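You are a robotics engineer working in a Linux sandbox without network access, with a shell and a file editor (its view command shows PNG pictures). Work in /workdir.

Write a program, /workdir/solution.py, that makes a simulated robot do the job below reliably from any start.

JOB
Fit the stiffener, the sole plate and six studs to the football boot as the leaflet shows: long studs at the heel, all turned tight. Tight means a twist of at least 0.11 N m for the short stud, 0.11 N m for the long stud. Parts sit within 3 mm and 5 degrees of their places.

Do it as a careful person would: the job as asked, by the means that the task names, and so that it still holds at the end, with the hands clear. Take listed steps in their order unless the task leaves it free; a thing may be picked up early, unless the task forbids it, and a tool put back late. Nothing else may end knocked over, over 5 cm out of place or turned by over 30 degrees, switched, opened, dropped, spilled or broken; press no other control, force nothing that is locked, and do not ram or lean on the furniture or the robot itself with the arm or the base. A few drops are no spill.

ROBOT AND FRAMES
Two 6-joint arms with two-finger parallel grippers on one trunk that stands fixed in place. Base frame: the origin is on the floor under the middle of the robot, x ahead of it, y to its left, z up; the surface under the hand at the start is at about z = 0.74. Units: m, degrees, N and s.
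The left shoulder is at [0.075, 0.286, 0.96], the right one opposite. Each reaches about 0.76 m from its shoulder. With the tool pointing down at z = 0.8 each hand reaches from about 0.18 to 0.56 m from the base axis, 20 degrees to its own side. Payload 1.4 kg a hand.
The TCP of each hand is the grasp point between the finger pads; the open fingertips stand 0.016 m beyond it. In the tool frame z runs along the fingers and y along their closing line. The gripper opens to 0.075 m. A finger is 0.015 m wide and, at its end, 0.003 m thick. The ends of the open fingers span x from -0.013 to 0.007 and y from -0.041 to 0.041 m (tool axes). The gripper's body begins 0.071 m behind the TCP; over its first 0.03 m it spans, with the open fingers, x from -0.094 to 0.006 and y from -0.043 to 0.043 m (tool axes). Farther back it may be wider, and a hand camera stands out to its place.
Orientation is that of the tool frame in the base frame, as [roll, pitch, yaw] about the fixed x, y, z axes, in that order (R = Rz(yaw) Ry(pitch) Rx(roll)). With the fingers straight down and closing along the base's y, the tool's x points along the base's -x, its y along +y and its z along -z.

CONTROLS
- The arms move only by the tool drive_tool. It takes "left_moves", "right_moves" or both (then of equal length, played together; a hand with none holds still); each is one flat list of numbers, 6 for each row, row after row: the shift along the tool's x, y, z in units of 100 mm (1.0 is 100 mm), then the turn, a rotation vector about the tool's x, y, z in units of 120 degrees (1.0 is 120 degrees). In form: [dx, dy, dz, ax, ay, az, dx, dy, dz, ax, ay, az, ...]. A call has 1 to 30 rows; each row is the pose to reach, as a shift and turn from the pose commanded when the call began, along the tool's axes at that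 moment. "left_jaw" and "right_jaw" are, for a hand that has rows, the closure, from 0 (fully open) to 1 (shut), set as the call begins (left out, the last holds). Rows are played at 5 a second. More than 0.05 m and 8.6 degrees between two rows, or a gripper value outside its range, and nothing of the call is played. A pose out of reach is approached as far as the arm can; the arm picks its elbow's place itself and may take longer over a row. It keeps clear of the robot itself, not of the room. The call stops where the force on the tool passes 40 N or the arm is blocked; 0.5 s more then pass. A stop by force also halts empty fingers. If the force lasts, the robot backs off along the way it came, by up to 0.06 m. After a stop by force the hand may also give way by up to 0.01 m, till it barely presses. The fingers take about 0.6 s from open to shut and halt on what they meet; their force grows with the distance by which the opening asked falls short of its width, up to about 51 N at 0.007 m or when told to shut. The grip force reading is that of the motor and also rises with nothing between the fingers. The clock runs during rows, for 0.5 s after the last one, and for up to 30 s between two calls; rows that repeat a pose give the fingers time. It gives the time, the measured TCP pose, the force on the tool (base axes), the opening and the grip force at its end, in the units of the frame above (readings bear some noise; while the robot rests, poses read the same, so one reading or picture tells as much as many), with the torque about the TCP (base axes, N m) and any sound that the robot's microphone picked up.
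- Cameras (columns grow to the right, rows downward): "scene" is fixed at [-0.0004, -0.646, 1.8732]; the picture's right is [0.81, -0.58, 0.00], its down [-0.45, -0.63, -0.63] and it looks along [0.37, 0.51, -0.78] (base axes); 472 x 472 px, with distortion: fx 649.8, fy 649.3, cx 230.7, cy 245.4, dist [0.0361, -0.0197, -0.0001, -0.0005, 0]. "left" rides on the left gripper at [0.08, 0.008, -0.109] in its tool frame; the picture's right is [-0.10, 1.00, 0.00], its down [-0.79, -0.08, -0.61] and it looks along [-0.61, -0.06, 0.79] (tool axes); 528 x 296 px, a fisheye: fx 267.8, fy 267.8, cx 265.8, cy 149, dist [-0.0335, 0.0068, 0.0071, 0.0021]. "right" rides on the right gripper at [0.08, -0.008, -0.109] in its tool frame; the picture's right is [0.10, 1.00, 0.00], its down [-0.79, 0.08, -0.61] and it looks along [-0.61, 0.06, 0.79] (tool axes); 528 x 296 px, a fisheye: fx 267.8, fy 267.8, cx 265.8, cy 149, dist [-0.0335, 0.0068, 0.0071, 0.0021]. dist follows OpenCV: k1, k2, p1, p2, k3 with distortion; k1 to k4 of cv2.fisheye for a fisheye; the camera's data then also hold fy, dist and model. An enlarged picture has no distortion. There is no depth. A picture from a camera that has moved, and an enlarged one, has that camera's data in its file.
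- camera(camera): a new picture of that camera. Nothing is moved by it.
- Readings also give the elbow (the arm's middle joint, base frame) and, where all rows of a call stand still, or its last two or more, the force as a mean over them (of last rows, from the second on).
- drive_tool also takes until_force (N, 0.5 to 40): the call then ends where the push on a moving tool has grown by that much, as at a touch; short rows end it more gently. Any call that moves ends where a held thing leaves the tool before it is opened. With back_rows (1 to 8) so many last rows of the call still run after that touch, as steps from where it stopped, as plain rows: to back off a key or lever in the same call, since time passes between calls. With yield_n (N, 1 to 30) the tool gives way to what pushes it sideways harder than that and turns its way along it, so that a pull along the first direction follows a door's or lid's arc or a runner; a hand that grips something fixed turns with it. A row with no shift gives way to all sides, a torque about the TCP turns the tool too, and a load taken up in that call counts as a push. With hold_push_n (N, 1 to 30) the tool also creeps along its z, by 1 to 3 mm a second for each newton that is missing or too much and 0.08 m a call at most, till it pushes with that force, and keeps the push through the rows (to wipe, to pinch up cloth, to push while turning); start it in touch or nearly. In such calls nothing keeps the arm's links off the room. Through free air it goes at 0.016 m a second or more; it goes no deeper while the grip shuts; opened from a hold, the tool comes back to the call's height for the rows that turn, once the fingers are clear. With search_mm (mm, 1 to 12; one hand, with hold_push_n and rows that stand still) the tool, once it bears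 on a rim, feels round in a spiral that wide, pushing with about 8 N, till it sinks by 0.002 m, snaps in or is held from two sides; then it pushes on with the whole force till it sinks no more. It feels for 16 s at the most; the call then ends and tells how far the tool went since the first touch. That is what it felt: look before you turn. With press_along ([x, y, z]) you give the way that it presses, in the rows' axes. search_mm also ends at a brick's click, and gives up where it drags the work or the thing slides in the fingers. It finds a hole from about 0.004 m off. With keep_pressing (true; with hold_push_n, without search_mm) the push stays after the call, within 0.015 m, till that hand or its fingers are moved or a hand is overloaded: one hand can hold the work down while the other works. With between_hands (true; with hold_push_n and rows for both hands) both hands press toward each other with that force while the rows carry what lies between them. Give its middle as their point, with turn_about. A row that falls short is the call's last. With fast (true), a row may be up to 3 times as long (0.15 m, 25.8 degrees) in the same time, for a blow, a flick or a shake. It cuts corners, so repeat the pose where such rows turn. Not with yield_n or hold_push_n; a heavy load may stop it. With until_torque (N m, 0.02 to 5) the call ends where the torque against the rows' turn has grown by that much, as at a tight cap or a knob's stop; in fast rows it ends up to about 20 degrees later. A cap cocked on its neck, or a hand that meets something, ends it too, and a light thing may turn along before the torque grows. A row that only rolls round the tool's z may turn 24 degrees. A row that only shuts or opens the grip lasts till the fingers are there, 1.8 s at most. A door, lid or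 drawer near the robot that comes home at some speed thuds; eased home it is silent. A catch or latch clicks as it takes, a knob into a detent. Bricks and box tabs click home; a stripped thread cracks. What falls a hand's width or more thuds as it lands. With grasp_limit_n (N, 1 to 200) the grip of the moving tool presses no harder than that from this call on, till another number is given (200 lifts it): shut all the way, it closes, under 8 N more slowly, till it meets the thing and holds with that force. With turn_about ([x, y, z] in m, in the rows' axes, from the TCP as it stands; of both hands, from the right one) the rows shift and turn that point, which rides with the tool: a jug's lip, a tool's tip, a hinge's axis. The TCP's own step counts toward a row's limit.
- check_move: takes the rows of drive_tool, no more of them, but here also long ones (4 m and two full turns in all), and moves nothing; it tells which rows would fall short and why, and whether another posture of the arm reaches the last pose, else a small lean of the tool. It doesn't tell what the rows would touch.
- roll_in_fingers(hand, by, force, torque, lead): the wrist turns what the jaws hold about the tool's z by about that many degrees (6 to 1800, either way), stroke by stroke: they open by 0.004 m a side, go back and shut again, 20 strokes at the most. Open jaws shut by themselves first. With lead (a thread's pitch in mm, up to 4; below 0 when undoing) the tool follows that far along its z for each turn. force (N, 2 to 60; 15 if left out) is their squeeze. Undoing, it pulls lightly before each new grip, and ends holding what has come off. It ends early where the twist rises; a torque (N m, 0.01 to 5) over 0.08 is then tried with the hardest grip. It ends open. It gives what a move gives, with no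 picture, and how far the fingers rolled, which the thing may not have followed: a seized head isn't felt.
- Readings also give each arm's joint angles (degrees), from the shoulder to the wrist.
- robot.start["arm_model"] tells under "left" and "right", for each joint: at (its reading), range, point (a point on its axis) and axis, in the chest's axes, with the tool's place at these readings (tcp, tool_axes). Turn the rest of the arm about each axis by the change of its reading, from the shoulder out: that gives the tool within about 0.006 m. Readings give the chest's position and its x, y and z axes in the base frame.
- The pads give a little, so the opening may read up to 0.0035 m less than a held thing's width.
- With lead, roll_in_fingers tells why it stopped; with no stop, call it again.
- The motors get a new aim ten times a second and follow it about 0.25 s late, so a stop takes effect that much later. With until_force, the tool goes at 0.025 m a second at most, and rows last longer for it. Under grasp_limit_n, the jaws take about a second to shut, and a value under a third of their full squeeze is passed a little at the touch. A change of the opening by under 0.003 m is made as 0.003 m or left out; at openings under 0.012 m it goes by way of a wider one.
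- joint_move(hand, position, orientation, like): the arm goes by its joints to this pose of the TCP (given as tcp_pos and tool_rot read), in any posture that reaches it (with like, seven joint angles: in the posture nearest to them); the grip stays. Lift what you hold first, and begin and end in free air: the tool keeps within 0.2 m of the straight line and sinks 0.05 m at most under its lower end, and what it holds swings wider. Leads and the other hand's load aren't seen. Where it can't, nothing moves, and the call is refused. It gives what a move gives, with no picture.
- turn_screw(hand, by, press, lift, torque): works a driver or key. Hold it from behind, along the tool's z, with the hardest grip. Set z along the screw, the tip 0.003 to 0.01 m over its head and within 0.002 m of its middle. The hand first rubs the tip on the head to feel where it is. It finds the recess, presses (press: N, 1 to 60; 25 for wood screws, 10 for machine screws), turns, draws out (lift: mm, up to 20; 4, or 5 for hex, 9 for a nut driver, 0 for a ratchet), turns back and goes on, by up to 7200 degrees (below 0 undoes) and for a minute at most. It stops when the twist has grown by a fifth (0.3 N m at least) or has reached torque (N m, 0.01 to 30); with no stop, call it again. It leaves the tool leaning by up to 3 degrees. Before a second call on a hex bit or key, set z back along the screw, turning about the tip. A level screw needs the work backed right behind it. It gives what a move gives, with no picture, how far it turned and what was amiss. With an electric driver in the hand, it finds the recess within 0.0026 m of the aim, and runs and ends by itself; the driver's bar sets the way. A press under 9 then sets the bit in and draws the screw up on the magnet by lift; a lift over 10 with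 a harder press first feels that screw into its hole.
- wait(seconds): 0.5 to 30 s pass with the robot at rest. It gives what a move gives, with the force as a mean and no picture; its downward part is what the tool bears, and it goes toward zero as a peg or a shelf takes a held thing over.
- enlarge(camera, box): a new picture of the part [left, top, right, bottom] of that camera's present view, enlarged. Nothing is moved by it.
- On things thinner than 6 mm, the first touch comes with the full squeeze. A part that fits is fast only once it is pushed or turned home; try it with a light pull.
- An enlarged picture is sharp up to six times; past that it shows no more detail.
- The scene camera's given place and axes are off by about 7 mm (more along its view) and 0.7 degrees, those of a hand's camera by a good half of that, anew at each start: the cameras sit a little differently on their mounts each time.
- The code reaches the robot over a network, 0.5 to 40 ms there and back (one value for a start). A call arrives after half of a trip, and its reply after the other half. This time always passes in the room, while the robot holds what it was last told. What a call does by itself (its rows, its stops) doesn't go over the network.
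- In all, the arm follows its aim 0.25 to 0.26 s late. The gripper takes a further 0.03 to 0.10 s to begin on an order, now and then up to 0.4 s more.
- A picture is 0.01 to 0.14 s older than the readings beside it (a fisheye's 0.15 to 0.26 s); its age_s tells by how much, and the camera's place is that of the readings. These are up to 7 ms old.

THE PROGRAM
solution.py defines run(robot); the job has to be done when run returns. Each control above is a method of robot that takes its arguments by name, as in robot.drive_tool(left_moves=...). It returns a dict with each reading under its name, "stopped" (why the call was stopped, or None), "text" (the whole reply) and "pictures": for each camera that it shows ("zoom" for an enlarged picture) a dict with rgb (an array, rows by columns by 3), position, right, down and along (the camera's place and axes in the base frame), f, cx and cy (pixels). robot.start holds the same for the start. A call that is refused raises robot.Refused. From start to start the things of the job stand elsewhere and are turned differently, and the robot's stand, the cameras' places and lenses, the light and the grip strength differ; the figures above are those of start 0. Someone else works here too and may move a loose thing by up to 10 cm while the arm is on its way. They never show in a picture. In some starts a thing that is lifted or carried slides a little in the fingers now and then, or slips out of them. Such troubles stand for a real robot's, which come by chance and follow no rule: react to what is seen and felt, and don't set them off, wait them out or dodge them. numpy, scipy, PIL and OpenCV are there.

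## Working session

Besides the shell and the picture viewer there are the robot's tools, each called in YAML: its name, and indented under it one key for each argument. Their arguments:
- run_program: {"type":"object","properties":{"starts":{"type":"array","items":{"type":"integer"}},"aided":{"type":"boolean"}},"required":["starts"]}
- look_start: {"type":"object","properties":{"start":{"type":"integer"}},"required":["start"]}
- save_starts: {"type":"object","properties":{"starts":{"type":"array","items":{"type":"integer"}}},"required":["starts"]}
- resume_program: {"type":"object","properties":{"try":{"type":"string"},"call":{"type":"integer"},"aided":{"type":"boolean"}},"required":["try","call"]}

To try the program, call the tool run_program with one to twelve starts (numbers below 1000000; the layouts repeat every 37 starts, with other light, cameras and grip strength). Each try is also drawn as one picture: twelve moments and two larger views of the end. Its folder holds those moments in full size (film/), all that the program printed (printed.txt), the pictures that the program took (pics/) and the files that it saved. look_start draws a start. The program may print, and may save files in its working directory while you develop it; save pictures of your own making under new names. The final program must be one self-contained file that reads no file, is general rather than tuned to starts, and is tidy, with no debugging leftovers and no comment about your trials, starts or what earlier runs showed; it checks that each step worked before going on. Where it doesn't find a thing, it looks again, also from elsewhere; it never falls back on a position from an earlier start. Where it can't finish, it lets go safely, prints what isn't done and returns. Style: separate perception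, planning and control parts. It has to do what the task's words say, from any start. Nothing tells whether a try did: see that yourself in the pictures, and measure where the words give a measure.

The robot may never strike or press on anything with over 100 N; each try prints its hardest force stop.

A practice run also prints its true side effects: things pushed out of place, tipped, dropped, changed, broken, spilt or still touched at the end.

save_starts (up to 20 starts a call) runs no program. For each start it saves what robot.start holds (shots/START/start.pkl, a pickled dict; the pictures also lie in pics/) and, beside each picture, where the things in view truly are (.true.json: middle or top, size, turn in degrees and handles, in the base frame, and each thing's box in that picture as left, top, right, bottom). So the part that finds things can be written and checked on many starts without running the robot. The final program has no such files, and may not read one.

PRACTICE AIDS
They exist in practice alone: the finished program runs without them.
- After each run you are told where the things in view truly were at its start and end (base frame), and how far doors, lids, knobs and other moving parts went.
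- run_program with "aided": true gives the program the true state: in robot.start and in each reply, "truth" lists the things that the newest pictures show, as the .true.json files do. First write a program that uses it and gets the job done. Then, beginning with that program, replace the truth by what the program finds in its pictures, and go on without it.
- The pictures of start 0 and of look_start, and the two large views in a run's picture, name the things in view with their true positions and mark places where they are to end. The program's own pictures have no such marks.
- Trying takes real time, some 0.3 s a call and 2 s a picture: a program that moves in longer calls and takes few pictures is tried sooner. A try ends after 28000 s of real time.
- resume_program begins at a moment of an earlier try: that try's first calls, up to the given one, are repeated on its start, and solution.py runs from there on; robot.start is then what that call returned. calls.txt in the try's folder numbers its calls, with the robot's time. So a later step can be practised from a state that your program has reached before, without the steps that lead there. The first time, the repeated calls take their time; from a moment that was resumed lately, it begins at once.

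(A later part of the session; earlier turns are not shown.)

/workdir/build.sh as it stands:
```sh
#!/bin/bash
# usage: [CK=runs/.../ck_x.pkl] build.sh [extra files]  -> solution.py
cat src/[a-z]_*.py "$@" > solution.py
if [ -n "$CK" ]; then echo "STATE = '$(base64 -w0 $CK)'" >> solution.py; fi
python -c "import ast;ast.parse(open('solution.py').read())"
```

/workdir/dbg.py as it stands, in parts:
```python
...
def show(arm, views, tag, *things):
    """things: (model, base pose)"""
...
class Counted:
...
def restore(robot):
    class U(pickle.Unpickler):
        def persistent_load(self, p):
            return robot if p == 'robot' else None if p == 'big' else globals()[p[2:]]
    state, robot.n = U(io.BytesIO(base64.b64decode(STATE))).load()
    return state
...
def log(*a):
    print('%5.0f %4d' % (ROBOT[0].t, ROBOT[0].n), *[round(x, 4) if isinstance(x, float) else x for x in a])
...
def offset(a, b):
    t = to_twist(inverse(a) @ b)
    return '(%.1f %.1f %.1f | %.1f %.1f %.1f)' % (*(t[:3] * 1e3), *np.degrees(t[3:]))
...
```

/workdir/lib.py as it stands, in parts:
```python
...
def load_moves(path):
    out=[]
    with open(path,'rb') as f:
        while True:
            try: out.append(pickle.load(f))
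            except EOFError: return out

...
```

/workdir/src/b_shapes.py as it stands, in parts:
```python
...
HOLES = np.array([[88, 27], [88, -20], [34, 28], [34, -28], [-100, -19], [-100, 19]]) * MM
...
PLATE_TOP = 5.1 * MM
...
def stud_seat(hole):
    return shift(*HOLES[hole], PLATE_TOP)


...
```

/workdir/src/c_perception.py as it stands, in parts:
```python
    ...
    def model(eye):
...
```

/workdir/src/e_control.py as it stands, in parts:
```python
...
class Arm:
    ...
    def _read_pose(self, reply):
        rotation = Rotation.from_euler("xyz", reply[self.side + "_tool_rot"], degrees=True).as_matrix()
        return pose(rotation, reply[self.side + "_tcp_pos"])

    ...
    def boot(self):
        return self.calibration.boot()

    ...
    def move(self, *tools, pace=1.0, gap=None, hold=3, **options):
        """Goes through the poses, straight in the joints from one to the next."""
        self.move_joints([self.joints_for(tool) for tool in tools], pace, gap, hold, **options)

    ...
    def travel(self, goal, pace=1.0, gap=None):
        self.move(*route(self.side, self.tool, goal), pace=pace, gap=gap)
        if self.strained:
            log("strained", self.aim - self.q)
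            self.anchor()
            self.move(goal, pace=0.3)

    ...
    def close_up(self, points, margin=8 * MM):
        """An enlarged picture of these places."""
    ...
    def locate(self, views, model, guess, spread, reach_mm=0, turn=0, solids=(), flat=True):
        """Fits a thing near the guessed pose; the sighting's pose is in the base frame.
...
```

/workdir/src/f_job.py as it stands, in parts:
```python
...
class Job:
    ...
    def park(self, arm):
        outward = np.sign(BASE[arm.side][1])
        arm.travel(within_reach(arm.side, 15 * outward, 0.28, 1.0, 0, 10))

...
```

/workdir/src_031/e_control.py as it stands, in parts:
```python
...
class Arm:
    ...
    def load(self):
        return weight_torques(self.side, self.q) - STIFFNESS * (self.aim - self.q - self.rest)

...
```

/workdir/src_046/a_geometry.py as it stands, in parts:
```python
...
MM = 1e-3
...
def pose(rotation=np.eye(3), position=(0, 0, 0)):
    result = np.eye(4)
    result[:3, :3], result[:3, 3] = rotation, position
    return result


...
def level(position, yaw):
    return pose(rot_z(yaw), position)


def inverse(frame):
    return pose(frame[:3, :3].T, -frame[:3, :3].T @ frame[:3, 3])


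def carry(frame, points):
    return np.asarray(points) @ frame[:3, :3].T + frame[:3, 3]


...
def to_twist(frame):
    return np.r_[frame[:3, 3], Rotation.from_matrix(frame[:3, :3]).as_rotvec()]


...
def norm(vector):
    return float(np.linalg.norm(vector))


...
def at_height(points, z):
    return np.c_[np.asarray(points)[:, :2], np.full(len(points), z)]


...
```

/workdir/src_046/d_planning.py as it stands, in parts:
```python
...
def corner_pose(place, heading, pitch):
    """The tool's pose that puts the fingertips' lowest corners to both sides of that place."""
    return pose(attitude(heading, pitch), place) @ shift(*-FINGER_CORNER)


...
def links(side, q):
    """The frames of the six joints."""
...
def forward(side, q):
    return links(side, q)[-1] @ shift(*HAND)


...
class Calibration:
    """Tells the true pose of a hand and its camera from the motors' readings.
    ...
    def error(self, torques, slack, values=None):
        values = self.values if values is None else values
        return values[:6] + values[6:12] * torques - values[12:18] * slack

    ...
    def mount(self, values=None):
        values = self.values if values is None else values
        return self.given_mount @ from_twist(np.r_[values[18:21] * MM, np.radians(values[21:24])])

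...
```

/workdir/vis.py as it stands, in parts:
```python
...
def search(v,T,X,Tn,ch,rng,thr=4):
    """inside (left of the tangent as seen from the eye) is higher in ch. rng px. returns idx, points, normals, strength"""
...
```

```bash
cd /workdir && cat > an46.py <<'EOF'
import glob,re,pickle,numpy as np
np.set_printoptions(precision=1,suppress=True,linewidth=200)
cals=pickle.load(open('cals.pkl','rb'))
out=[]
for f in sorted(glob.glob('runs/03[579]_*/log.txt')+glob.glob('runs/04[348]_*/log.txt')):
    L=open(f).read().split('\n'); cur=None; d={}
    for i,l in enumerate(L):
        m=re.match(r'CHECKPOINT (\w+)',l)
        if m: cur=m.group(1)
        if ' r stud [' in l and cur and cur.startswith('held'):
            m=re.search(r'plate ([\d.]+) (\d+) \((\S+) (\S+) (\S+)',L[i+1]); d.setdefault(cur,[]).append([float(x) for x in m.groups()])
    k=(f.split('/')[1],'right')
    if k in cals and 'held5' in d: out.append((cals[k]['values'][3],k[0],cals[k]['values'][3:6],*[np.median(d[h],0)[2:] for h in ('held0','held3','held5','held4') if h in d],min(x[0] for x in d['held5'])))
for o in sorted(out,key=lambda o:o[0]): print(*o[1:])
EOF
python an46.py
```

```text
048_start205 [-6.3  1.   0.2] [ 0.9  0.1 -0.9] [ 1.2  1.1 -0.5] [-9.4 -4.3  1.8] 0.23
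035_start16 [-3.6  2.1  0.7] [-0.9  0.3  0.1] [-0.8  0.6  0.1] [-1.6 -0.2  0.2] [-1.2 -0.4  0.3] 0.97
037_start5 [-3.1  1.6 -2.8] [ 0.8  0.9 -0.2] [0.2 0.4 0. ] [ 0.3 -0.4  0. ] [ 0.4 -0.5  0.2] 0.99
039_start22 [-3.1  0.9  1.9] [ 0.1  0.7 -0.2] [-0.3  0.6  0.1] [-0.4  0.   0.3] [-0.2 -0.2  0.2] 0.84
035_start7 [-2.3  0.1  3.7] [ 0.8  0.6 -0.5] [ 0.1  0.1 -0.1] [-0.7 -1.   0.5] [-0.3 -0.9  0.8] 0.97
037_start12 [-1.6  0.4 -1.9] [-0.1  0.5 -0.5] [-0.4  0.7  0.2] [-0.9 -0.9  0.6] [-0.3 -0.9  0.5] 0.97
035_start2 [-1.6 -0.9 -2.5] [-0.1  1.1  0. ] [-0.3  0.4  0.1] [-0.2 -0.9 -0.3] [ 0.3 -0.8 -0.2] 0.99
043_start102 [-1.5  0.9 -0.1] [ 0.1  0.7 -0.6] [-0.7  0.   0.2] [-0.2 -0.1  0.5] [-0.2  0.1  0.5] 1.0
039_start28 [-1.3  0.6  0.1] [ 0.7  0.9 -0.5] [0.1 0.9 0.1] [ 0.2 -0.7  0.1] [ 0.9 -0.4  0.6] 0.98
044_start137 [-0.7  0.9  0.4] [ 0.8 -0.4 -0.8] [ 0.3 -1.1 -0.1] [ 0.6 -0.9  0.6] [ 1.3 -0.8  0.9] 0.99
043_start100 [-0.7  0.9  0.2] [ 0.3  0.2 -0.6] [-0.5 -0.2  0.1] [0.1 0.2 0.1] [ 0.2 -0.1  0.3] 0.99
044_start135 [-0.7  1.8  1.8] [ 0.2  0.9 -0.6] [ 0.5 -0.6 -0.2] [ 0.  -1.4  0.1] [ 0.4 -1.2  0.4] 1.0
035_start6 [-0.6  0.1 -1.2] [ 0.1 -0.2 -0.7] [-0.2 -0.1  0.1] [-0.1 -0.6  0.2] [ 0.1 -0.6  0.4] 0.99
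039_start26 [-0.5  1.   0.2] [ 0.1  0.4 -0.2] [-1.3  0.2  0.4] [-0.5 -0.7  0.3] [-0.6 -0.8  0.9] 0.99
035_start3 [-0.5  0.5 -1. ] [ 0.5 -0.4 -0.9] [ 0.4 -0.6 -0.3] [-0.1 -0.7  0.8] [ 0.2 -0.8  1. ] 0.99
039_start6 [-0.5  0.1 -1.1] [-0.7 -0.2 -0.2] [-1.6 -0.2  0.3] [-0.9 -0.6  0.5] [-1.2 -0.8  0.9] 0.97
043_start108 [-0.5 -0.1  0.5] [-0.3  0.2 -1.1] [-0.4  0.6 -0.1] [-1.  -0.3  0.6] [-0.7 -0.7  0.8] 0.99
035_start9 [-0.4  0.3  1.2] [ 1.1  0.2 -0.9] [-0.1  0.3 -0.1] [-0.2 -0.1  0.5] [ 0.3 -0.1  0.9] 0.97
044_start117 [-0.3  0.  -1.4] [ 0.3  0.9 -0.5] [ 0.8  0.2 -0.2] [ 0.4 -0.6  0.2] [-0.2 -1.4  0.2] 1.0
043_start106 [-0.3  0.8 -3.7] [-0.9  0.1  0.1] [-0.1  0.   0. ] [-0.5 -0.8  0.1] [-0.1 -0.9  0.2] 0.97
043_start111 [-0.3 -2.1 -0. ] [ 0.6 -0.3 -0.9] [-0.1 -0.4  0. ] [ 0.1 -1.   0. ] [ 0.1 -1.1  0.5] 0.99
039_start33 [-0.2  1.   2.7] [ 0.7  0.3 -0.5] [0.4 0.4 0.2] [ 0.6 -0.4  0.2] [ 0.1 -0.6  0.8] 0.97
037_start25 [-0.1  1.5 -3.3] [-1.  -0.4 -0.3] [-1.9  0.3  0.4] [-0.9  0.9  0.7] [-0.9  0.6  1.1] 0.95
039_start32 [ 0.   0.5 -3.3] [-0.1  0.2 -0.2] [-0.1  1.   0.5] [ 0.1 -0.4 -0.1] [ 0.3 -0.7  0.5] 0.97
039_start17 [ 0.3 -0.1 -1.9] [ 0.9  0.1 -1. ] [0.3 0.5 0. ] [ 0.6 -0.6  0.2] [ 0.4 -0.4  0.9] 0.96
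043_start107 [0.3 1.2 2.8] [ 0.4  0.3 -0.6] [-0.4  0.2  0.1] [-0.7 -1.5 -0.2] [ 0.6 -1.   0.3] 0.97
039_start19 [ 0.5 -1.6 -5. ] [-0.8  0.6 -0.8] [-1.6  0.1  0.1] [-1.3 -0.9  0. ] [-1.9 -0.6  0.6] 0.97
044_start130 [ 0.5 -1.6 -5. ] [ 0.6  0.5 -0.7] [ 0.6 -0.8  0. ] [ 0.3 -2.5 -0.8] [ 0.4 -2.3 -0.3] 0.99
043_start104 [ 0.8 -0.1  0.2] [ 0.6  0.3 -0.4] [0.4 0.7 0.4] [ 0.3 -0.1  0.6] [ 0.5 -0.3  0.8] 0.91
035_start10 [ 0.8 -1.1  1.7] [0.2 0.2 0.2] [ 0.1 -0.3  0.4] [ 0.3 -1.2 -0.3] [ 0.4 -1.5 -1. ] 0.99
035_start11 [ 1.  -0.4  1.3] [ 0.4  0.1 -0.9] [-0.1 -0.5 -0.1] [ 0.1 -0.6  0.4] [ 0.1 -0.6  0.8] 0.99
039_start27 [ 1.3  1.4 -3. ] [ 0.  -0.8 -0.6] [-0.2 -0.4  0.1] [-0.6 -1.7  0.1] [-1.1 -1.3  0.3] 1.0
043_start105 [ 1.3 -0.3 -0.7] [ 0.1 -0.4 -0.9] [ 0.1 -0.3  0. ] [0.  0.  0.2] [-0.1  0.3  0.8] 0.97
043_start101 [ 1.4  1.4 -3. ] [-1.2 -0.1 -1. ] [-1.9  0.   0.4] [-1.6 -1.  -0.1] [-0.8 -1.   0.1] 0.95
035_start4 [ 2.1  2.5 -0.6] [-0.5 -0.8 -0.6] [-1.4 -0.8  0.2] [-0.6 -0.9  0. ] [-1.9 -1.3  0.1] 0.97
043_start110 [ 2.2 -0.1 -0.3] [ 0.6 -0.3 -0.8] [0.8 0.1 0. ] [0.1 0.2 0. ] [1.2 0.6 0.4] 0.97
039_start18 [ 3.   2.5 -4.8] [ 0.3  0.6 -0.9] [0.2 0.6 0.3] [0.1 0.5 0.3] [0.5 0.2 0.6] 0.88
044_start129 [ 3.   2.7 -5.1] [-0.9  1.3 -0.7] [ 0.3 -0.7  0.4] [ 0.1 -0.7  0. ] [ 0.8 -1.1  0.2] 1.0
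039_start29 [ 3.2 -1.   0.9] [-0.2 -0.3 -0.8] [-0.3 -0.5  0.3] [-1.  -0.7  0.3] [-0.2 -0.2  0.6] 0.97
044_start140 [ 3.2 -1.   0.6] [ 0.8  0.3 -1.1] [ 0.6 -0.3 -0.1] [ 0.1 -1.1 -1.1] [ 0.1 -1.1 -0.2] 1.0
043_start103 [ 3.4 -1.1  0.7] [-0.3 -0.5 -1. ] [-1.4 -1.  -0.2] [-1.2  0.   0.5] [-0.7 -0.2  1.2] 0.99
037_start15 [ 3.5  1.6 -0.3] [-0.6  0.3 -0.3] [-0.6  0.3  0.3] [-0.9  0.4 -0.2] [-0.4  0.   0.4] 0.94
043_start109 [ 6.7  1.3 -0.5] [-1.2 -0.7 -0.7] [-1.6 -1.7 -0.3] [0.9 4.4 1.3] [0.7 5.3 2.3] 0.16
044_start146 [ 7.2  1.6 -0.4] [-0.5 -0.8 -0.9] [-0.1 -0.6  0.4] [ 2.3  9.3 -0.4] [2.  4.6 0.5] 1.0
```

```bash
cd /workdir && cat > an47.py <<'EOF'
from lib import *
cals=pickle.load(open('cals.pkl','rb'))
B=level([.530,0,.865],-90)
for k in [('044_start146','right'),('048_start205','right'),('037_start26','left'),('044_start140','right')]:
    d=cals[k]; c=Calibration(d['side'],d['given']); c.values,c.first_boot,c.fingers,c.records=d['values'].copy(),d['first'],d['fingers'],d['records']
    print(k,c.values[:6])
    for q,t,s,u,w in c.records:
        true=B@u@inverse(c.mount()); read=forward(c.side,q); model=B@inverse(c.boot())@forward(c.side,q+c.error(t,s))
        e=(true-read)[:3,3]*1e3; m=(model-read)[:3,3]*1e3
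        r=np.degrees(to_twist(pose(true[:3,:3]@read[:3,:3].T))[3:]); rm=np.degrees(to_twist(pose(model[:3,:3]@read[:3,:3].T))[3:])
        print('  ',q.round(0),'true-read',e,'%.1f'%norm(e),'true-model',e-m,'rot',r,'%.1f'%norm(r),r-rm)
EOF
python an47.py
```

```text
('044_start146', 'right') [-0.37  0.64 -0.47  7.24  1.56 -0.43]
   [37. 34. 62. 54.  0.  0.] true-read [  2.1  -21.57 -17.02] 27.6 true-model [-2.34  0.58  0.67] rot [-4.09  7.66 -0.03] 8.7 [-0.07  0.33  0.02]
   [ 27.  34.  67.  52.  25. -45.] true-read [ -3.67 -13.84 -18.8 ] 23.6 true-model [-4.91  1.88 -0.61] rot [-2.65  7.77  0.29] 8.2 [-0.01 -0.07  0.13]
   [ 39.  29.  77.  43. -26.  46.] true-read [  6.02 -21.09 -21.21] 30.5 true-model [0.52 0.77 0.57] rot [-4.37  7.78 -0.09] 8.9 [-0.17  0.22 -0.2 ]
   [ 41.  32.  84.  16. -27.  25.] true-read [ 11.02 -21.68 -27.96] 37.1 true-model [ 0.8  -0.69  0.13] rot [-4.74  7.05  0.33] 8.5 [-0.06 -0.02 -0.08]
   [ 28.  31.  86.  13.  23. -27.] true-read [  5.43 -15.73 -27.56] 32.2 true-model [-0.27 -0.47  0.42] rot [-3.26  7.35  0.4 ] 8.1 [-0.07 -0.2  -0.11]
   [27. 23. 97. 13. -1.  1.] true-read [  3.68 -13.96 -27.94] 31.5 true-model [ 0.38  0.13 -0.16] rot [-2.84  7.8   0.85] 8.3 [ 0.09 -0.11  0.06]
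   [41. 32. 88.  4. -2.  1.] true-read [ 10.57 -19.34 -31.51] 38.5 true-model [-0.43  0.59 -0.02] rot [-4.93  6.92  0.79] 8.5 [-0.11  0.13  0.16]
   [ 34.  27.  76.  45.   8. -19.] true-read [  3.73 -18.46 -19.79] 27.3 true-model [-0.12 -0.27 -0.76] rot [-3.52  6.87  0.12] 7.7 [ 0.02 -0.33 -0.16]
   [ 35.  26.  93.  17. -16.  19.] true-read [  6.55 -20.12 -26.88] 34.2 true-model [ 0.51 -0.22 -0.15] rot [-3.78  7.67  0.55] 8.6 [0.12 0.06 0.17]
   [35. 25. 93. 12.  6. -9.] true-read [  7.97 -21.04 -28.9 ] 36.6 true-model [ 0.09 -1.04 -0.3 ] rot [-3.98  7.25  0.16] 8.3 [ 0.16 -0.06 -0.06]
('048_start205', 'right') [-0.31  1.02 -0.5  -6.3   1.03  0.16]
   [33. 20. 84. 48.  0. -0.] true-read [-6.86 12.49 11.21] 18.1 true-model [-0.7   1.41  0.44] rot [ 3.69 -3.66  0.4 ] 5.2 [0.14 0.24 0.14]
   [ 24.  37.  68.  56.  24. -46.] true-read [-3.6   7.4   6.54] 10.5 true-model [ 0.09 -0.12 -0.48] rot [ 2.92 -4.61 -0.01] 5.5 [ 0.04 -0.12 -0.06]
   [ 35.  40.  60.  62. -26.  46.] true-read [-5.51 12.38  5.2 ] 14.5 true-model [ 0.68 -0.17  0.63] rot [ 3.67 -3.56 -0.19] 5.1 [-0.46  0.14 -0.53]
   [ 37.  42.  68.  34. -26.  26.] true-read [-9.54 10.37 10.04] 17.3 true-model [-0.16 -0.05 -0.19] rot [ 3.94 -3.65  0.35] 5.4 [ 0.01 -0.05  0.02]
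   [ 26.  43.  68.  35.  24. -27.] true-read [-6.01  5.74  9.98] 13.0 true-model [ 1.41 -1.08 -0.89] rot [ 2.94 -4.44  0.12] 5.3 [ 0.02 -0.15 -0.16]
   [25. 34. 80. 31. -1.  1.] true-read [-7.88  9.35 12.31] 17.4 true-model [-1.4   1.49  0.94] rot [ 3.07 -4.16  0.86] 5.2 [0.08 0.08 0.14]
   [37. 42. 71. 24. -1. -0.] true-read [-12.58  10.2   12.77] 20.6 true-model [-0.93  0.93  0.6 ] rot [ 3.66 -3.44  0.68] 5.1 [-0.03 -0.09  0.2 ]
   [ 30.  39.  57.  64.   8. -20.] true-read [-2.47 10.36  4.66] 11.6 true-model [ 1.75 -0.54 -0.77] rot [ 3.43 -3.99 -0.01] 5.3 [-0.04  0.15 -0.09]
   [ 31.  36.  76.  37. -15.  18.] true-read [-7.21  9.69  9.74] 15.5 true-model [-0.24  0.09  0.55] rot [ 3.45 -3.83  0.48] 5.2 [-0.12  0.01 -0.1 ]
   [31. 35. 78. 31.  7. -9.] true-read [-7.96  8.25 11.9 ] 16.5 true-model [-0.23 -0.01  0.11] rot [ 3.33 -3.87  0.32] 5.1 [0.01 0.02 0.08]
('037_start26', 'left') [ 0.41  0.02 -0.23  5.39 -2.08  1.47]
   [-36.  33.  65.  53.  -0.   0.] true-read [  2.89  19.22 -11.  ] 22.3 true-model [-0.22  0.76  0.09] rot [ 2.58  5.53 -2.04] 6.4 [-0.11 -0.07 -0.13]
   [-38.  31.  74.  47.  26. -45.] true-read [  3.3   18.56 -15.07] 24.1 true-model [0.65 0.88 0.17] rot [ 2.87  6.67 -2.59] 7.7 [-0.21  0.19 -0.35]
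   [-28.  30.  76.  44. -22.  44.] true-read [  2.32  11.75 -14.95] 19.2 true-model [ 1.02 -0.82 -1.95] rot [ 1.25  5.64 -2.26] 6.2 [-0.48  0.03 -0.17]
   [-29.  33.  83.  18. -23.  25.] true-read [  4.52  15.14 -17.4 ] 23.5 true-model [-0.01  0.31 -0.07] rot [ 2.34  5.04 -2.03] 5.9 [-0.06 -0.04  0.2 ]
   [-41.  34.  82.  18.  27. -28.] true-read [  6.34  16.9  -21.34] 28.0 true-model [0.37 0.12 0.35] rot [ 4.18  6.15 -2.52] 7.9 [0.08 0.25 0.12]
   [-27.  24.  94.  15.   2.  -1.] true-read [  2.39  12.36 -20.53] 24.1 true-model [-0.24  0.68 -0.58] rot [ 2.6   6.   -2.24] 6.9 [0.09 0.05 0.21]
   [-41.  33.  86.   7.   2.  -2.] true-read [  5.66  15.63 -21.49] 27.2 true-model [-1.05 -1.68  0.35] rot [ 3.97  4.88 -2.75] 6.9 [-0.14  0.04 -0.36]
   [-37.  29.  74.  47.  11. -21.] true-read [  1.97  15.88 -13.73] 21.1 true-model [ 0.21  0.43 -0.02] rot [ 2.62  5.97 -2.85] 7.1 [-0.12  0.02 -0.19]
   [-28.  27.  91.  20. -12.  17.] true-read [  1.22  12.29 -17.89] 21.7 true-model [-0.56 -0.29 -0.14] rot [ 2.45  5.78 -2.19] 6.6 [0.17 0.07 0.17]
   [-39.  27.  91.  14.  10. -11.] true-read [  5.19  16.73 -20.98] 27.3 true-model [0.28 0.05 0.43] rot [ 3.7   5.54 -2.72] 7.2 [-0.08 -0.1  -0.03]
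('044_start140', 'right') [ 0.28  0.29 -0.07  3.16 -1.04  0.56]
   [36. 29. 72. 51. -0. -0.] true-read [ 1.51 -9.56 -7.18] 12.0 true-model [ 0.59 -0.1   0.29] rot [-2.86  3.29 -0.61] 4.4 [-0.04  0.35 -0.07]
   [ 26.  32.  74.  48.  26. -45.] true-read [-1.32 -5.63 -8.37] 10.2 true-model [-0.2   0.08  0.25] rot [-2.77  3.29 -0.39] 4.3 [-0.04 -0.14 -0.06]
   [ 37.  32.  74.  48. -24.  46.] true-read [ 1.11 -8.4  -8.4 ] 11.9 true-model [-0.21  0.52 -0.24] rot [-2.91  2.78 -0.48] 4.1 [-0.14 -0.01 -0.2 ]
   [ 39.  35.  80.  21. -25.  27.] true-read [  2.37  -8.63 -11.96] 14.9 true-model [ 0.31 -0.38 -0.3 ] rot [-2.62  2.63 -0.53] 3.8 [-0.02 -0.2   0.02]
   [ 27.  34.  81.  20.  26. -27.] true-read [ -0.17  -4.47 -14.36] 15.0 true-model [ 0.02 -0.2   0.11] rot [-2.6   3.71 -0.4 ] 4.5 [-0.06 -0.05  0.14]
   [25. 26. 92. 18.  1. -1.] true-read [ -0.72  -3.44 -12.65] 13.1 true-model [0.27 0.1  0.15] rot [-1.88  3.7  -0.11] 4.2 [0.22 0.03 0.03]
   [39. 35. 82. 11.  0. -0.] true-read [  1.53  -6.76 -15.13] 16.6 true-model [-0.35  1.28 -0.1 ] rot [-3.03  3.13 -0.58] 4.4 [-0.24 -0.06 -0.02]
   [ 32.  30.  72.  51.  10. -20.] true-read [-0.53 -6.95 -8.46] 11.0 true-model [0.08 0.22 0.6 ] rot [-3.    3.34 -0.45] 4.5 [-0.03  0.18 -0.09]
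   [ 32.  29.  88.  23. -13.  18.] true-read [  0.56  -8.3  -11.96] 14.6 true-model [-0.17 -0.19 -0.2 ] rot [-2.49  3.12 -0.37] 4.0 [ 0.03 -0.15  0.07]
   [33. 28. 89. 17.  9. -9.] true-read [  1.44  -8.8  -14.08] 16.7 true-model [-0.31 -0.17 -0.14] rot [-2.77  3.44 -0.88] 4.5 [-0.    0.04  0.03]
```

```bash
cd /workdir && for r in 044_start146 043_start109; do echo $r; awk '/CHECKPOINT held5/,0' runs/$r/log.txt | grep -A1 " r stud \[\|CHECKPOINT held" | grep -v "^--" | cut -c1-130; done; grep " [lr] boot \[" runs/044_start146/log.txt runs/048_start205/log.txt runs/037_start26/log.txt | cut -c1-150; python - <<'EOF'
from lib import *
for r,ts in (('048_start205',(660,780)),):
    for m in load_moves('runs/%s/moves.pkl'%r):
        if m['side']=='right' and ts[0]<m['t']<ts[1]: print(m['t'],m['q'],m['aims'][-1]-m['q'],m['force'])
EOF
```

```text
044_start146
CHECKPOINT held5 758
 1716  761   o202 r stud [518.96 108.85 882.3 ] yaw 56.1 tilt 0.2 0.90 35
 1716  761       plate 1.00 65 (2.5 9.6 -0.6 | -0.1 0.4 0.1) (-6.3 -10.5 9.5 | -0.3 -0.1 145.5)
 1722  766   o204 r stud [530.44 104.11 884.59] yaw 55.6 tilt 1.9 0.82 32
 1722  766       plate 1.00 80 (2.1 9.0 -0.2 | 0.1 0.5 -0.3) (-1.2 1.0 11.3 | 1.5 -1.3 145.3)
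CHECKPOINT held4 879
 2075  882   o221 r stud [482.79 106.86 886.27] yaw 59.7 tilt 0.9 0.84 36
 2075  882       plate 0.94 49 (1.3 5.0 1.0 | -0.1 0.1 0.0) (-3.4 -4.2 12.4 | 0.4 -1.3 149.2)
 2080  886   o223 r stud [488.64 105.65 888.26] yaw 58.6 tilt 1.7 0.89 39
 2080  886       plate 0.94 48 (2.1 4.6 0.2 | -0.3 0.1 -0.1) (-2.9 1.9 15.2 | 1.4 -2.2 148.1)
 2087  891   o225 r stud [487.94 104.   887.47] yaw 58.4 tilt 1.3 0.86 38
 2087  891       plate 0.94 50 (1.6 5.3 1.0 | -0.2 0.1 -0.0) (-0.7 0.6 13.6 | 1.0 -1.6 147.9)
 2089  894   o227 r stud [488.66 104.67 888.24] yaw 58.4 tilt 1.7 0.81 35
 2089  894       plate 0.94 48 (2.2 4.2 0.4 | -0.3 0.1 -0.1) (-2.0 2.2 15.0 | 1.5 -2.1 147.9)
 2096  901   o229 r stud [488.14 104.3  887.64] yaw 58.4 tilt 1.4 0.83 35
 2096  901       plate 0.94 49 (2.0 4.5 0.5 | -0.2 0.1 -0.1) (-1.5 1.5 14.3 | 1.2 -1.8 147.9)
043_start109
CHECKPOINT held5 427
  533  430   o167 r stud [517.62 103.7  882.79] yaw 57.0 tilt 0.8 0.65 34
  533  430       plate 0.21 15 (1.7 2.2 1.0 | -0.2 0.0 -0.0) (-1.7 -4.0 9.1 | 0.8 -1.1 146.6)
CHECKPOINT held5 442
  561  446   o170 r stud [523.78 103.3  887.81] yaw 55.4 tilt 2.0 0.74 40
  561  446       plate 0.16 12 (0.6 2.1 2.4 | -0.0 -0.0 0.0) (-0.1 2.4 12.7 | 2.7 0.2 144.9)
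  563  449   o172 r stud [524.09 105.54 887.91] yaw 56.1 tilt 2.2 0.62 33
  563  449       plate 0.89 59 (2.0 8.1 2.0 | 0.1 0.2 -0.1) (-3.8 -3.4 12.8 | 2.7 0.2 145.8)
CHECKPOINT held5 461
  590  464   o175 r stud [522.08 100.63 882.68] yaw 54.2 tilt 0.5 0.48 28
  590  464       plate 0.29 19 (2.9 2.0 3.1 | -0.1 -0.0 -0.1) (0.2 0.6 7.0 | 0.7 -0.2 143.8)
  590  465   o176 r stud [522.84 100.99 881.36] yaw 56.4 tilt 6.8 0.65 41
  590  465       plate 0.29 19 (2.9 2.1 3.0 | -0.1 -0.0 -0.1) (-0.1 1.3 5.7 | -6.4 6.1 145.7)
  600  472   o178 r stud [523.23 107.43 884.86] yaw 56.1 tilt 1.2 0.32 21
  600  472       plate 0.20 15 (0.8 2.7 3.0 | 0.1 0.1 0.1) (-4.4 1.5 9.1 | 1.2 -0.8 145.6)
  600  473   o179 r stud [527.56 104.99 890.52] yaw 60.2 tilt 2.4 0.66 29
  600  473       plate 0.19 14 (0.8 2.7 3.0 | -0.0 0.1 0.1) (-2.0 5.7 14.7 | 0.5 -3.2 149.7)
CHECKPOINT held5 485
  628  489   o182 r stud [522.45 103.94 881.59] yaw 59.3 tilt 2.7 0.82 42
  628  489       plate 0.91 60 (1.7 5.8 0.7 | 0.1 0.2 0.0) (-1.9 -2.6 7.7 | 3.3 -0.1 148.8)
  635  494   o184 r stud [524.37 101.26 881.52] yaw 59.3 tilt 2.5 0.82 42
  635  494       plate 0.85 57 (1.1 5.4 1.3 | 0.1 0.2 0.1) (1.4 -0.2 7.2 | 3.1 -0.2 148.8)
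  645  501   o186 r stud [524.44 102.31 881.81] yaw 59.0 tilt 2.5 0.80 41
  645  501       plate 0.97 65 (0.4 4.4 0.1 | -0.0 0.2 0.0) (1.0 0.8 8.7 | 3.1 -0.4 148.6)
  651  506   o188 r stud [522.6  101.49 880.9 ] yaw 59.8 tilt 2.3 0.81 42
  651  506       plate 0.93 62 (0.9 5.2 1.3 | 0.2 0.2 0.1) (1.3 -1.7 6.5 | 2.8 0.1 149.3)
  663  514   o190 r stud [525.16 103.29 887.6 ] yaw 59.6 tilt 3.2 0.88 45
  663  514       plate 0.97 65 (0.5 5.9 1.1 | 0.2 0.3 0.0) (-0.0 0.1 13.3 | 3.9 -0.5 149.2)
  673  521   o192 r stud [524.61 102.05 886.96] yaw 59.6 tilt 3.0 0.86 44
  673  521       plate 0.99 67 (0.4 4.4 0.1 | -0.1 0.2 0.0) (1.3 0.9 13.8 | 3.8 -0.5 149.2)
  683  528   o194 r stud [523.78 101.98 886.16] yaw 59.8 tilt 2.6 0.82 42
  683  528       plate 0.97 65 (0.5 5.7 0.9 | 0.2 0.2 0.0) (1.3 -1.0 12.1 | 3.2 -0.1 149.4)
CHECKPOINT held4 570
  746  573   o208 r stud [483.63 106.39 885.94] yaw 59.5 tilt 2.1 0.63 27
  746  573       plate 0.88 42 (-0.7 4.0 1.2 | 0.0 0.1 0.0) (-2.2 -1.6 11.8 | 1.8 -2.0 149.1)
CHECKPOINT held4 585
  773  588   o211 r stud [484.85 105.06 883.34] yaw 56.9 tilt 0.7 0.90 43
  773  588       plate 0.60 25 (2.7 4.8 2.6 | -0.1 0.2 -0.1) (-4.2 -1.3 7.6 | 0.6 -0.7 146.6)
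  778  592   o213 r stud [488.03 103.16 882.61] yaw 58.7 tilt 0.7 0.84 37
  778  592       plate 0.41 17 (0.5 4.0 2.4 | -0.1 -0.1 0.0) (-0.1 2.8 7.6 | 0.9 -0.6 148.2)
  788  599   o215 r stud [487.11 105.47 883.2 ] yaw 58.9 tilt 1.1 0.80 40
  788  599       plate 0.85 40 (1.1 5.3 1.3 | -0.1 0.0 -0.1) (-3.0 0.4 9.1 | 0.7 -1.4 148.6)
  795  604   o217 r stud [487.1  102.47 881.95] yaw 57.7 tilt 1.0 0.87 39
  795  604       plate 0.72 28 (0.6 5.6 2.4 | 0.1 -0.0 -0.1) (0.5 0.1 6.9 | -0.2 -1.2 147.4)
  806  611   o219 r stud [486.96 102.57 881.73] yaw 55.4 tilt 1.4 0.91 41
  806  611       plate 0.75 30 (0.7 6.0 2.3 | 0.1 -0.1 -0.1) (0.3 -0.4 6.9 | -0.4 -1.6 145.1)
  814  618   o221 r stud [488.07 103.35 884.22] yaw 58.2 tilt 1.8 0.84 37
  814  618       plate 0.80 36 (1.1 6.1 2.3 | 0.1 0.0 -0.1) (-0.9 0.6 9.2 | -0.1 -2.3 147.8)
runs/044_start146/log.txt:  130  110   o052 r boot [502.29   4.68 868.63] yaw -89.5 tilt 0.3 0.79 234
runs/044_start146/log.txt:  144  121   o057 l boot [512.92   3.2  866.49] yaw -90.1 tilt 0.3 0.92 271
runs/044_start146/log.txt:  156  130   o061 l boot [513.24   2.94 866.66] yaw -90.1 tilt 0.3 0.93 279
runs/044_start146/log.txt:  159  136   o065 l boot [513.45   2.31 866.05] yaw -90.2 tilt 0.4 0.87 216
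runs/044_start146/log.txt:  164  143   o069 l boot [513.13   2.75 866.76] yaw -90.2 tilt 0.2 0.97 293
runs/044_start146/log.txt:  185  163   o079 r boot [502.48   5.39 868.18] yaw -89.4 tilt 0.2 0.98 251
runs/048_start205/log.txt:  105   98   o050 r boot [557.36   2.83 856.7 ] yaw -90.1 tilt 0.1 0.84 249
runs/048_start205/log.txt:  119  109   o055 l boot [540.83  -0.2  862.59] yaw -89.9 tilt 0.3 0.85 254
runs/048_start205/log.txt:  123  115   o059 l boot [540.64  -0.2  862.08] yaw -90.0 tilt 0.3 0.78 203
runs/048_start205/log.txt:  128  122   o063 l boot [541.11   0.28 862.22] yaw -90.0 tilt 0.2 0.98 287
runs/048_start205/log.txt:  170  159   o080 r boot [558.38   0.49 855.8 ] yaw -90.4 tilt 0.5 0.96 219
runs/037_start26/log.txt:  114  104   o051 r boot [534.58   2.96 862.46] yaw -90.0 tilt 0.1 0.95 265
runs/037_start26/log.txt:  133  115   o055 l boot [512.61  -3.88 865.92] yaw -89.8 tilt 0.6 0.91 229
runs/037_start26/log.txt:  136  121   o059 l boot [516.15  -1.85 865.45] yaw -89.5 tilt 0.5 0.91 223
runs/037_start26/log.txt:  143  128   o063 l boot [511.77  -1.95 865.55] yaw -89.2 tilt 0.3 0.20 46
runs/037_start26/log.txt:  160  141   o068 r boot [534.55   2.56 862.25] yaw -90.1 tilt 0.1 0.95 268
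runs/037_start26/log.txt:  180  152   o072 l boot [515.13  -2.17 865.53] yaw -89.5 tilt 0.4 0.95 226
runs/037_start26/log.txt:  187  159   o076 l boot [516.2   -3.04 865.78] yaw -89.4 tilt 0.5 0.78 190
runs/037_start26/log.txt:  189  164   o080 l boot [511.77  -2.01 866.07] yaw -89.3 tilt 0.3 0.24 57
runs/037_start26/log.txt:  258  202   o089 r boot [533.98   3.71 861.9 ] yaw -90.0 tilt 0.1 0.95 269
runs/037_start26/log.txt:  274  213   o093 l boot [514.38  -2.17 865.52] yaw -89.6 tilt 0.6 0.93 230
runs/037_start26/log.txt:  283  222   o097 l boot [512.62   0.08 866.82] yaw -89.8 tilt 0.1 0.08 20
runs/037_start26/log.txt:  300  235   o102 r boot [534.02   3.52 862.54] yaw -90.0 tilt 0.1 0.96 272
runs/037_start26/log.txt:  318  246   o106 l boot [514.66  -2.33 865.62] yaw -89.6 tilt 0.4 0.92 235
runs/037_start26/log.txt:  322  252   o110 l boot [514.85  -0.89 866.05] yaw -89.4 tilt 0.2 0.14 35
runs/037_start26/log.txt:  331  261   o114 l boot [510.35  -7.48 865.87] yaw -89.1 tilt 0.2 0.17 38
runs/037_start26/log.txt:  414  311   o124 r boot [534.42   3.73 862.65] yaw -90.0 tilt 0.1 0.95 270
runs/037_start26/log.txt:  433  322   o128 l boot [513.81  -3.47 865.77] yaw -89.7 tilt 0.6 0.91 224
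runs/037_start26/log.txt:  440  331   o132 l boot [514.33  -0.49 866.01] yaw -89.3 tilt 0.3 0.13 31
runs/037_start26/log.txt:  457  344   o137 r boot [533.81   3.96 862.05] yaw -89.9 tilt 0.1 0.95 271
runs/037_start26/log.txt:  476  355   o141 l boot [513.45  -3.21 865.69] yaw -89.6 tilt 0.5 0.90 222
runs/037_start26/log.txt:  485  364   o145 l boot [514.01  -0.86 866.09] yaw -89.8 tilt 0.3 0.13 32
661.7 [  6.8   21.25 135.22 -15.19 -28.29  25.8 ] [ 0.07 -1.1  -0.9   0.8  -0.27  0.28] [-0.6, -1.0, -3.8]
674.7 [ 35.03  53.97  50.91  27.82  12.91 -11.9 ] [ 0.29 -0.33  0.49 -0.82 -0.68 -0.42] [4.8, 3.1, 1.8]
676.4 [ 35.26  57.37  49.8   29.31  12.69 -11.9 ] [ 0.11  1.12 -1.14  0.6  -0.13 -0.16] [-8.5, -6.3, -0.7]
678.0 [ 35.26  57.37  49.8   29.31  12.69 -11.9 ] [ 0.11  1.12 -1.14  0.6  -0.13 -0.16] [-8.9, -5.7, -0.8]
679.2 [ 35.2   57.34  49.84  29.23  12.7  -11.9 ] [ 0.12 -0.29 -0.24 -0.06 -0.31 -0.19] [-1.1, -0.7, -0.9]
681.1 [ 35.08  56.48  49.79  29.2   12.7  -11.9 ] [ 0.05 -2.11 -0.14 -0.11 -0.26 -0.18] [1.8, 0.3, -1.1]
690.7 [-14.56   1.84  92.15  81.41  -1.47   0.11] [-0.28 -0.57  0.7   0.47 -0.28  0.36] [3.3, -0.3, 2.7]
702.2 [35.45 50.48 58.92 23.43 10.32 -9.79] [ 0.22  1.37  0.38 -0.92 -0.52 -0.32] [0.0, 0.4, 1.7]
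703.7 [35.6  52.71 58.63 24.12 10.3  -9.8 ] [ 0.1   1.5  -1.86  1.14  0.78 -0.07] [-8.8, -7.5, -1.8]
705.3 [35.6  52.71 58.63 24.12 10.3  -9.8 ] [ 0.1   1.5  -1.86  1.14  0.78 -0.07] [-8.7, -6.6, -1.9]
706.4 [35.53 52.71 58.57 24.07 10.41 -9.8 ] [ 0.12 -0.21 -0.18 -0.1   0.19 -0.19] [-2.1, -1.2, -1.6]
708.3 [35.32 51.72 58.57 23.96 10.5  -9.8 ] [ 0.12 -1.8  -0.24 -0.05  0.26 -0.19] [3.2, 3.2, -2.0]
718.0 [-14.53   2.04  92.18  81.34  -1.42   0.19] [-0.35 -0.69  0.58  0.5  -0.33  0.28] [3.8, -1.4, 1.4]
730.3 [35.39 53.6  53.3  25.5  11.5  -9.2 ] [-0.05  1.8  -0.29 -0.2   0.79  0.49] [-1.3, -0.5, 2.0]
731.9 [35.55 56.31 52.01 27.11 11.61 -9.3 ] [-0.01  1.43 -1.54  0.93  0.51 -0.19] [-8.4, -5.8, -1.0]
733.4 [35.55 56.31 52.01 27.11 11.61 -9.3 ] [-0.01  1.43 -1.54  0.93  0.51 -0.19] [-9.4, -5.5, -1.2]
734.6 [35.55 56.32 51.99 27.08 11.68 -9.3 ] [ 0.04 -0.16 -0.28 -0.08  0.29 -0.18] [-2.9, -1.5, -0.7]
736.5 [35.45 55.42 52.07 26.96 11.71 -9.2 ] [ 0.1  -1.83 -0.39  0.01  0.33 -0.3 ] [4.9, 3.9, -1.9]
746.1 [-14.72   2.13  91.89  81.46  -1.31   0.1 ] [-0.21 -0.74  0.73  0.34 -0.44  0.37] [3.2, -0.2, 2.0]
757.4 [ 35.67  53.64  50.37  31.36  10.19 -11.4 ] [ 0.17 -1.42  1.02 -1.65 -0.41 -0.48] [4.0, 2.3, 0.6]
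759.3 [ 35.7   56.34  50.42  31.2   10.9  -11.4 ] [ 0.06  1.3  -1.57  0.64  0.37 -0.24] [-7.6, -5.2, -0.2]
762.8 [ 36.51  56.33  50.48  30.87  10.9  -11.4 ] [ 0.17 -0.13 -0.28 -0.18  0.36 -0.17] [-3.3, -1.9, -1.8]
764.8 [ 36.51  56.33  50.48  30.87  10.9  -11.4 ] [ 0.2  -0.14 -0.22 -0.21  0.35 -0.18] [-3.7, -4.0, -1.5]
766.7 [ 36.63  56.31  50.5   30.89  10.91 -11.4 ] [ 0.11 -0.13 -0.24 -0.23  0.34 -0.18] [-2.0, -0.9, -1.7]
768.8 [ 36.4   56.3   50.52  30.92  11.   -11.4 ] [-0.08 -0.13 -0.24 -0.23  0.26 -0.17] [-2.0, -1.5, -0.6]
770.8 [ 36.56  56.35  50.49  30.86  10.98 -11.41] [ 0.09 -0.2  -0.18 -0.14  0.37 -0.17] [1.1, 1.0, -0.2]
772.4 [ 36.56  56.35  50.49  30.86  10.98 -11.41] [ 0.09 -0.2  -0.18 -0.14  0.37 -0.17] [0.7, 0.7, 1.0]
773.5 [ 36.53  56.35  50.49  30.87  11.   -11.4 ] [ 0.06 -0.14 -0.22 -0.21  0.27 -0.2 ] [1.2, 1.8, -0.7]
775.4 [ 36.38  55.99  50.53  30.84  11.1  -11.4 ] [ 0.07 -2.35 -0.26 -0.18  0.26 -0.17] [1.3, 0.6, -1.5]
```

```bash
cd /workdir && for r in 048_start205 044_start146 043_start109; do echo $r; grep "stud block \[" runs/$r/log.txt | cut -c1-110 | awk 'NR<=12'; grep -o "stud block middle[^;]*" runs/$r/printed.txt | head -2; done; ls shots | head -50 | tr '\n' ' '; python - <<'EOF'
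import pickle
L=pickle.load(open('/workdir/layouts.pkl','rb'))
print(type(L)); 
for k in (35,20): print(k,L[k] if k in L else None)
EOF
```

```text
048_start205
  200  182   o089 r spot stud block [ 494.84 -306.16  731.76] yaw 120.0 tilt 0.7 0.98 131
  203  186   o091 r stud block [ 493.42 -306.04  731.18] yaw 119.8 tilt 0.7 0.95 619
  208  190   o094 r stud block [ 494.7  -304.09  730.76] yaw 120.0 tilt 0.6 0.96 522
  215  195   o096 r stud block [ 493.33 -304.36  729.71] yaw 120.0 tilt 0.8 0.95 485
  217  198   o098 r stud block [ 494.45 -304.21  730.23] yaw 120.0 tilt 0.6 0.95 472
  322  266   o114 r stud block [ 493.06 -305.61  730.61] yaw 119.9 tilt 0.7 0.90 430
  326  270   o117 r stud block [ 493.35 -304.61  730.71] yaw 120.2 tilt 0.7 0.95 388
  336  277   o119 r stud block [ 493.48 -305.12  730.18] yaw 120.0 tilt 0.6 0.96 369
  337  280   o121 r stud block [ 493.58 -305.18  730.45] yaw 120.0 tilt 0.6 0.97 370
  431  340   o137 r stud block [ 492.66 -306.54  730.18] yaw 120.2 tilt 0.9 0.94 453
  435  344   o140 r stud block [ 493.71 -305.47  730.56] yaw 120.4 tilt 0.7 0.93 370
  446  352   o142 r stud block [ 493.38 -306.92  729.89] yaw 120.1 tilt 0.6 0.93 362
044_start146
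  231  195   o090 r spot stud block [ 511.46 -281.63  742.89] yaw 124.0 tilt 0.7 0.97 121
  235  199   o092 r stud block [ 512.52 -282.68  740.78] yaw 124.0 tilt 0.6 0.90 590
  239  203   o095 r stud block [ 512.91 -281.58  739.53] yaw 123.9 tilt 0.5 0.96 523
  244  207   o097 r stud block [ 512.82 -282.58  739.95] yaw 123.9 tilt 0.6 0.94 453
  247  211   o099 r stud block [ 512.99 -282.82  740.2 ] yaw 123.9 tilt 0.5 0.94 450
  580  327   o117 r stud block [ 511.82 -280.4   739.7 ] yaw 124.2 tilt 0.7 0.82 396
  585  331   o120 r stud block [ 512.9  -282.3   739.19] yaw 123.9 tilt 0.3 0.91 395
  588  334   o122 r stud block [ 512.76 -282.26  739.66] yaw 123.8 tilt 0.4 0.87 353
  964  470   o144 r stud block [ 511.51 -282.84  739.  ] yaw 124.2 tilt 0.8 0.90 421
  968  474   o147 r stud block [ 512.34 -283.51  739.16] yaw 123.9 tilt 0.6 0.92 381
  979  482   o149 r stud block [ 512.25 -283.84  739.97] yaw 123.7 tilt 0.6 0.90 348
 1300  584   o161 r stud block [ 511.5  -280.23  739.96] yaw 124.5 tilt 0.7 0.90 318
043_start109
  202  187   o087 r spot stud block [ 512.51 -283.56  741.61] yaw 124.1 tilt 0.4 0.98 130
  206  191   o089 r stud block [ 509.6  -283.55  740.71] yaw 123.8 tilt 0.4 0.94 637
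  210  195   o092 r stud block [ 510.98 -283.18  740.75] yaw 123.8 tilt 0.3 0.95 510
  218  202   o094 r stud block [ 510.81 -283.27  741.45] yaw 123.8 tilt 0.4 0.95 483
  225  209   o096 r stud block [ 510.7  -283.03  741.59] yaw 123.8 tilt 0.4 0.95 476
  265  234   o102 r stud block [ 510.14 -284.42  740.37] yaw 123.7 tilt 0.4 0.94 451
  270  238   o105 r stud block [ 511.58 -283.34  739.62] yaw 123.8 tilt 0.2 0.94 396
  278  246   o107 r stud block [ 511.   -283.78  740.93] yaw 123.8 tilt 0.2 0.93 373
  282  251   o109 r stud block [ 511.07 -283.75  740.68] yaw 123.8 tilt 0.2 0.94 382
  361  306   o125 r stud block [ 509.26 -283.81  739.12] yaw 124.1 tilt 0.5 0.94 459
  364  310   o128 r stud block [ 510.02 -284.38  739.34] yaw 124.1 tilt 0.4 0.94 381
  369  315   o130 r stud block [ 510.09 -284.16  739.77] yaw 124.1 tilt 0.4 0.97 367
0 1 10 11 12 13 14 15 16 17 18 19 2 20 21 22 23 24 25 26 27 28 29 3 30 31 32 33 34 35 36 4 5 6 7 8 9 <class 'dict'>
35 {'stiffener': {'name': 'stiffener', 'centre': [0.665, 0.306, 0.746], 'size': [0.09, 0.026, 0.012], 'yaw': -78.0, 'tilt': 0, 'foot_top_z': [0.74, 0.752], 'box': [258, 207, 301, 224]}, 'sole plate': {'name': 'sole plate', 'centre': [0.448, 0.287, 0.746], 'size': [0.28, 0.099, 0.012], 'yaw': -71.0, 'tilt': 0, 'foot_top_z': [0.74, 0.752], 'box': [199, 84, 340, 171]}, 'short stud': {'name': 'short stud', 'centre': [0.56, -0.273, 0.763], 'size': [0.019, 0.019, 0.02], 'yaw': -57.0, 'tilt': 0, 'foot_top_z': [0.753, 0.773], 'box': [42, 196, 50, 204]}, 'long stud': {'name': 'long stud', 'centre': [0.588, -0.315, 0.765], 'size': [0.019, 0.019, 0.024], 'yaw': -57.0, 'tilt': 0, 'foot_top_z': [0.753, 0.777], 'box': [38, 203, 47, 214]}, 'stud block': {'name': 'stud block', 'centre': [0.54, -0.287, 0.749], 'size': [0.15, 0.1, 0.018], 'yaw':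 -57.0, 'tilt': 0, 'foot_top_z': [0.74, 0.758], 'box': [20, 161, 67, 219]}}
20 {'stiffener': {'name': 'stiffener', 'centre': [0.597, 0.186, 0.746], 'size': [0.09, 0.026, 0.012], 'yaw': -106.0, 'tilt': 0, 'foot_top_z': [0.74, 0.752], 'box': [199, 164, 244, 179]}, 'sole plate': {'name': 'sole plate', 'centre': [0.452, 0.31, 0.746], 'size': [0.28, 0.099, 0.012], 'yaw': -68.0, 'tilt': 0, 'foot_top_z': [0.74, 0.752], 'box': [205, 59, 359, 148]}, 'short stud': {'name': 'short stud', 'centre': [0.489, -0.294, 0.763], 'size': [0.019, 0.019, 0.02], 'yaw': -60.0, 'tilt': 0, 'foot_top_z': [0.753, 0.773], 'box': [30, 154, 37, 162]}, 'long stud': {'name': 'long stud', 'centre': [0.515, -0.337, 0.765], 'size': [0.019, 0.019, 0.024], 'yaw': -60.0, 'tilt': 0, 'foot_top_z': [0.753, 0.777], 'box': [25, 162, 33, 171]}, 'stud block': {'name': 'stud block', 'centre': [0.468, -0.306, 0.749], 'size': [0.15, 0.1, 0.018], 'yaw': -60.0, 'tilt': 0, 'foot_top_z': [0.74, 0.758], 'box': [11, 114, 53, 176]}}
```

```bash
cd /workdir && cat > x1.py <<'EOF'

def run(robot):
    robot = Counted(robot); job = restore(robot); arm = job.right
    seat = (arm.boot @ stud_seat(5))[:3, 3]
    job.park(job.left)
    first = True
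    for dx, dy, z, heading, pitch in [(0,0,.05,53,45),(0,-.03,.05,53,45),(0,-.06,.05,53,45),(0,-.1,.05,53,45),(-.03,0,.05,53,45),(-.06,0,.05,53,45),(-.09,0,.05,53,45),(0,0,.05,40,45),(0,0,.05,25,45),(0,0,.05,53,52),(0,0,.09,53,45),(0,0,.03,53,45),(-.03,.03,.05,53,45),(-.06,.06,.05,53,45)]:
        tool = corner_pose(seat + [dx, dy, z], heading, pitch)
        if first: arm.travel(tool); first = False
        else: arm.move(tool, pace=.5)
        r = arm.reply
        q = (np.array(r['right_joint angles'])[[0,1,3,4,5,6]] - [0,0,0,0,90,0]) * [1,1,1,1,-1,1]
        views = [arm.close_up(carry(arm.boot, at_height(HOLES[4:], PLATE_TOP)), 45 * MM)]
        s = arm.locate(views, plate_model, arm.boot, (10, 10, 10, .4, .4, .4), 18, 0)
        show(arm, views, 'x', (plate_model, s.pose))
        print((dx, dy, z, heading, pitch), q, 'miss', offset(forward('right', q), arm._read_pose(r)), '%.2f' % s.support, (carry(s.pose, [-.1,0,0]) - carry(arm.boot, [-.1,0,0])) * 1e3, r['right_elbow'], links('right', q)[2][:3, 3].round(4).tolist())
EOF
CK=runs/048_start205/ck_held5.pkl ./build.sh dbg.py x1.py
```

```text
(no output)
```

resume_program:
  try: "048_start205"
  call: 588

```text
start 205: the program crashed; ended at 821 s after 1 calls; force stops 0; side effects: boot stud4 is still touched; picture: runs/049_start205/film.png
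truly, at the start (base frame, m): stiffener middle [0.597, 0.186, 0.746], turned -106.0 degrees; sole plate middle [0.452, 0.31, 0.746], turned -68.0 degrees; short stud middle [0.421, -0.276, 0.763], turned -60.0 degrees; short stud middle [0.471, -0.362, 0.763], turned -60.0 degrees; short stud middle [0.464, -0.25, 0.763], turned -60.0 degrees; short stud middle [0.489, -0.294, 0.763], turned -60.0 degrees; long stud middle [0.446, -0.319, 0.765], turned -60.0 degrees; long stud middle [0.515, -0.337, 0.765], turned -60.0 degrees; stud block middle [0.468, -0.306, 0.749], turned -60.0 degrees
truly, at the end (base frame, m): stiffener middle [0.53, 0.032, 0.869], turned -90.0 degrees; sole plate middle [0.531, 0.0, 0.871], turned -90.0 degrees; short stud middle [0.557, -0.088, 0.879], turned -23.0 degrees; short stud middle [0.51, -0.088, 0.879], turned -20.0 degrees; short stud middle [0.558, -0.034, 0.879], turned -17.0 degrees; short stud middle [0.502, -0.034, 0.879], turned -14.0 degrees; long stud middle [0.303, -0.373, 1.011], turned -52.0 degrees; long stud middle [0.514, -0.336, 0.765], turned -59.0 degrees; stud block middle [0.467, -0.306, 0.749], turned -59.0 degrees
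Traceback (most recent call last):
  File "solution.py", line 2081, in run
    if first: arm.travel(tool); first = False
              ~~~~~~~~~~^^^^^^
  File "solution.py", line 1220, in travel
    self.move(*route(self.side, self.tool, goal), pace=pace, gap=gap)
    ~~~~~~~~~^^^^^^^^^^^^^^^^^^^^^^^^^^^^^^^^^^^^^^^^^^^^^^^^^^^^^^^^
  File "solution.py", line 1208, in move
    self.move_joints([self.joints_for(tool) for tool in tools], pace, gap, hold, **options)
                      ~~~~~~~~~~~~~~~^^^^^^
  File "solution.py", line 1141, in joints_for
    raise Trouble("a pose is out of reach of the %s arm" % self.side)
<run_path>.Trouble: a pose is out of reach of the right arm
```

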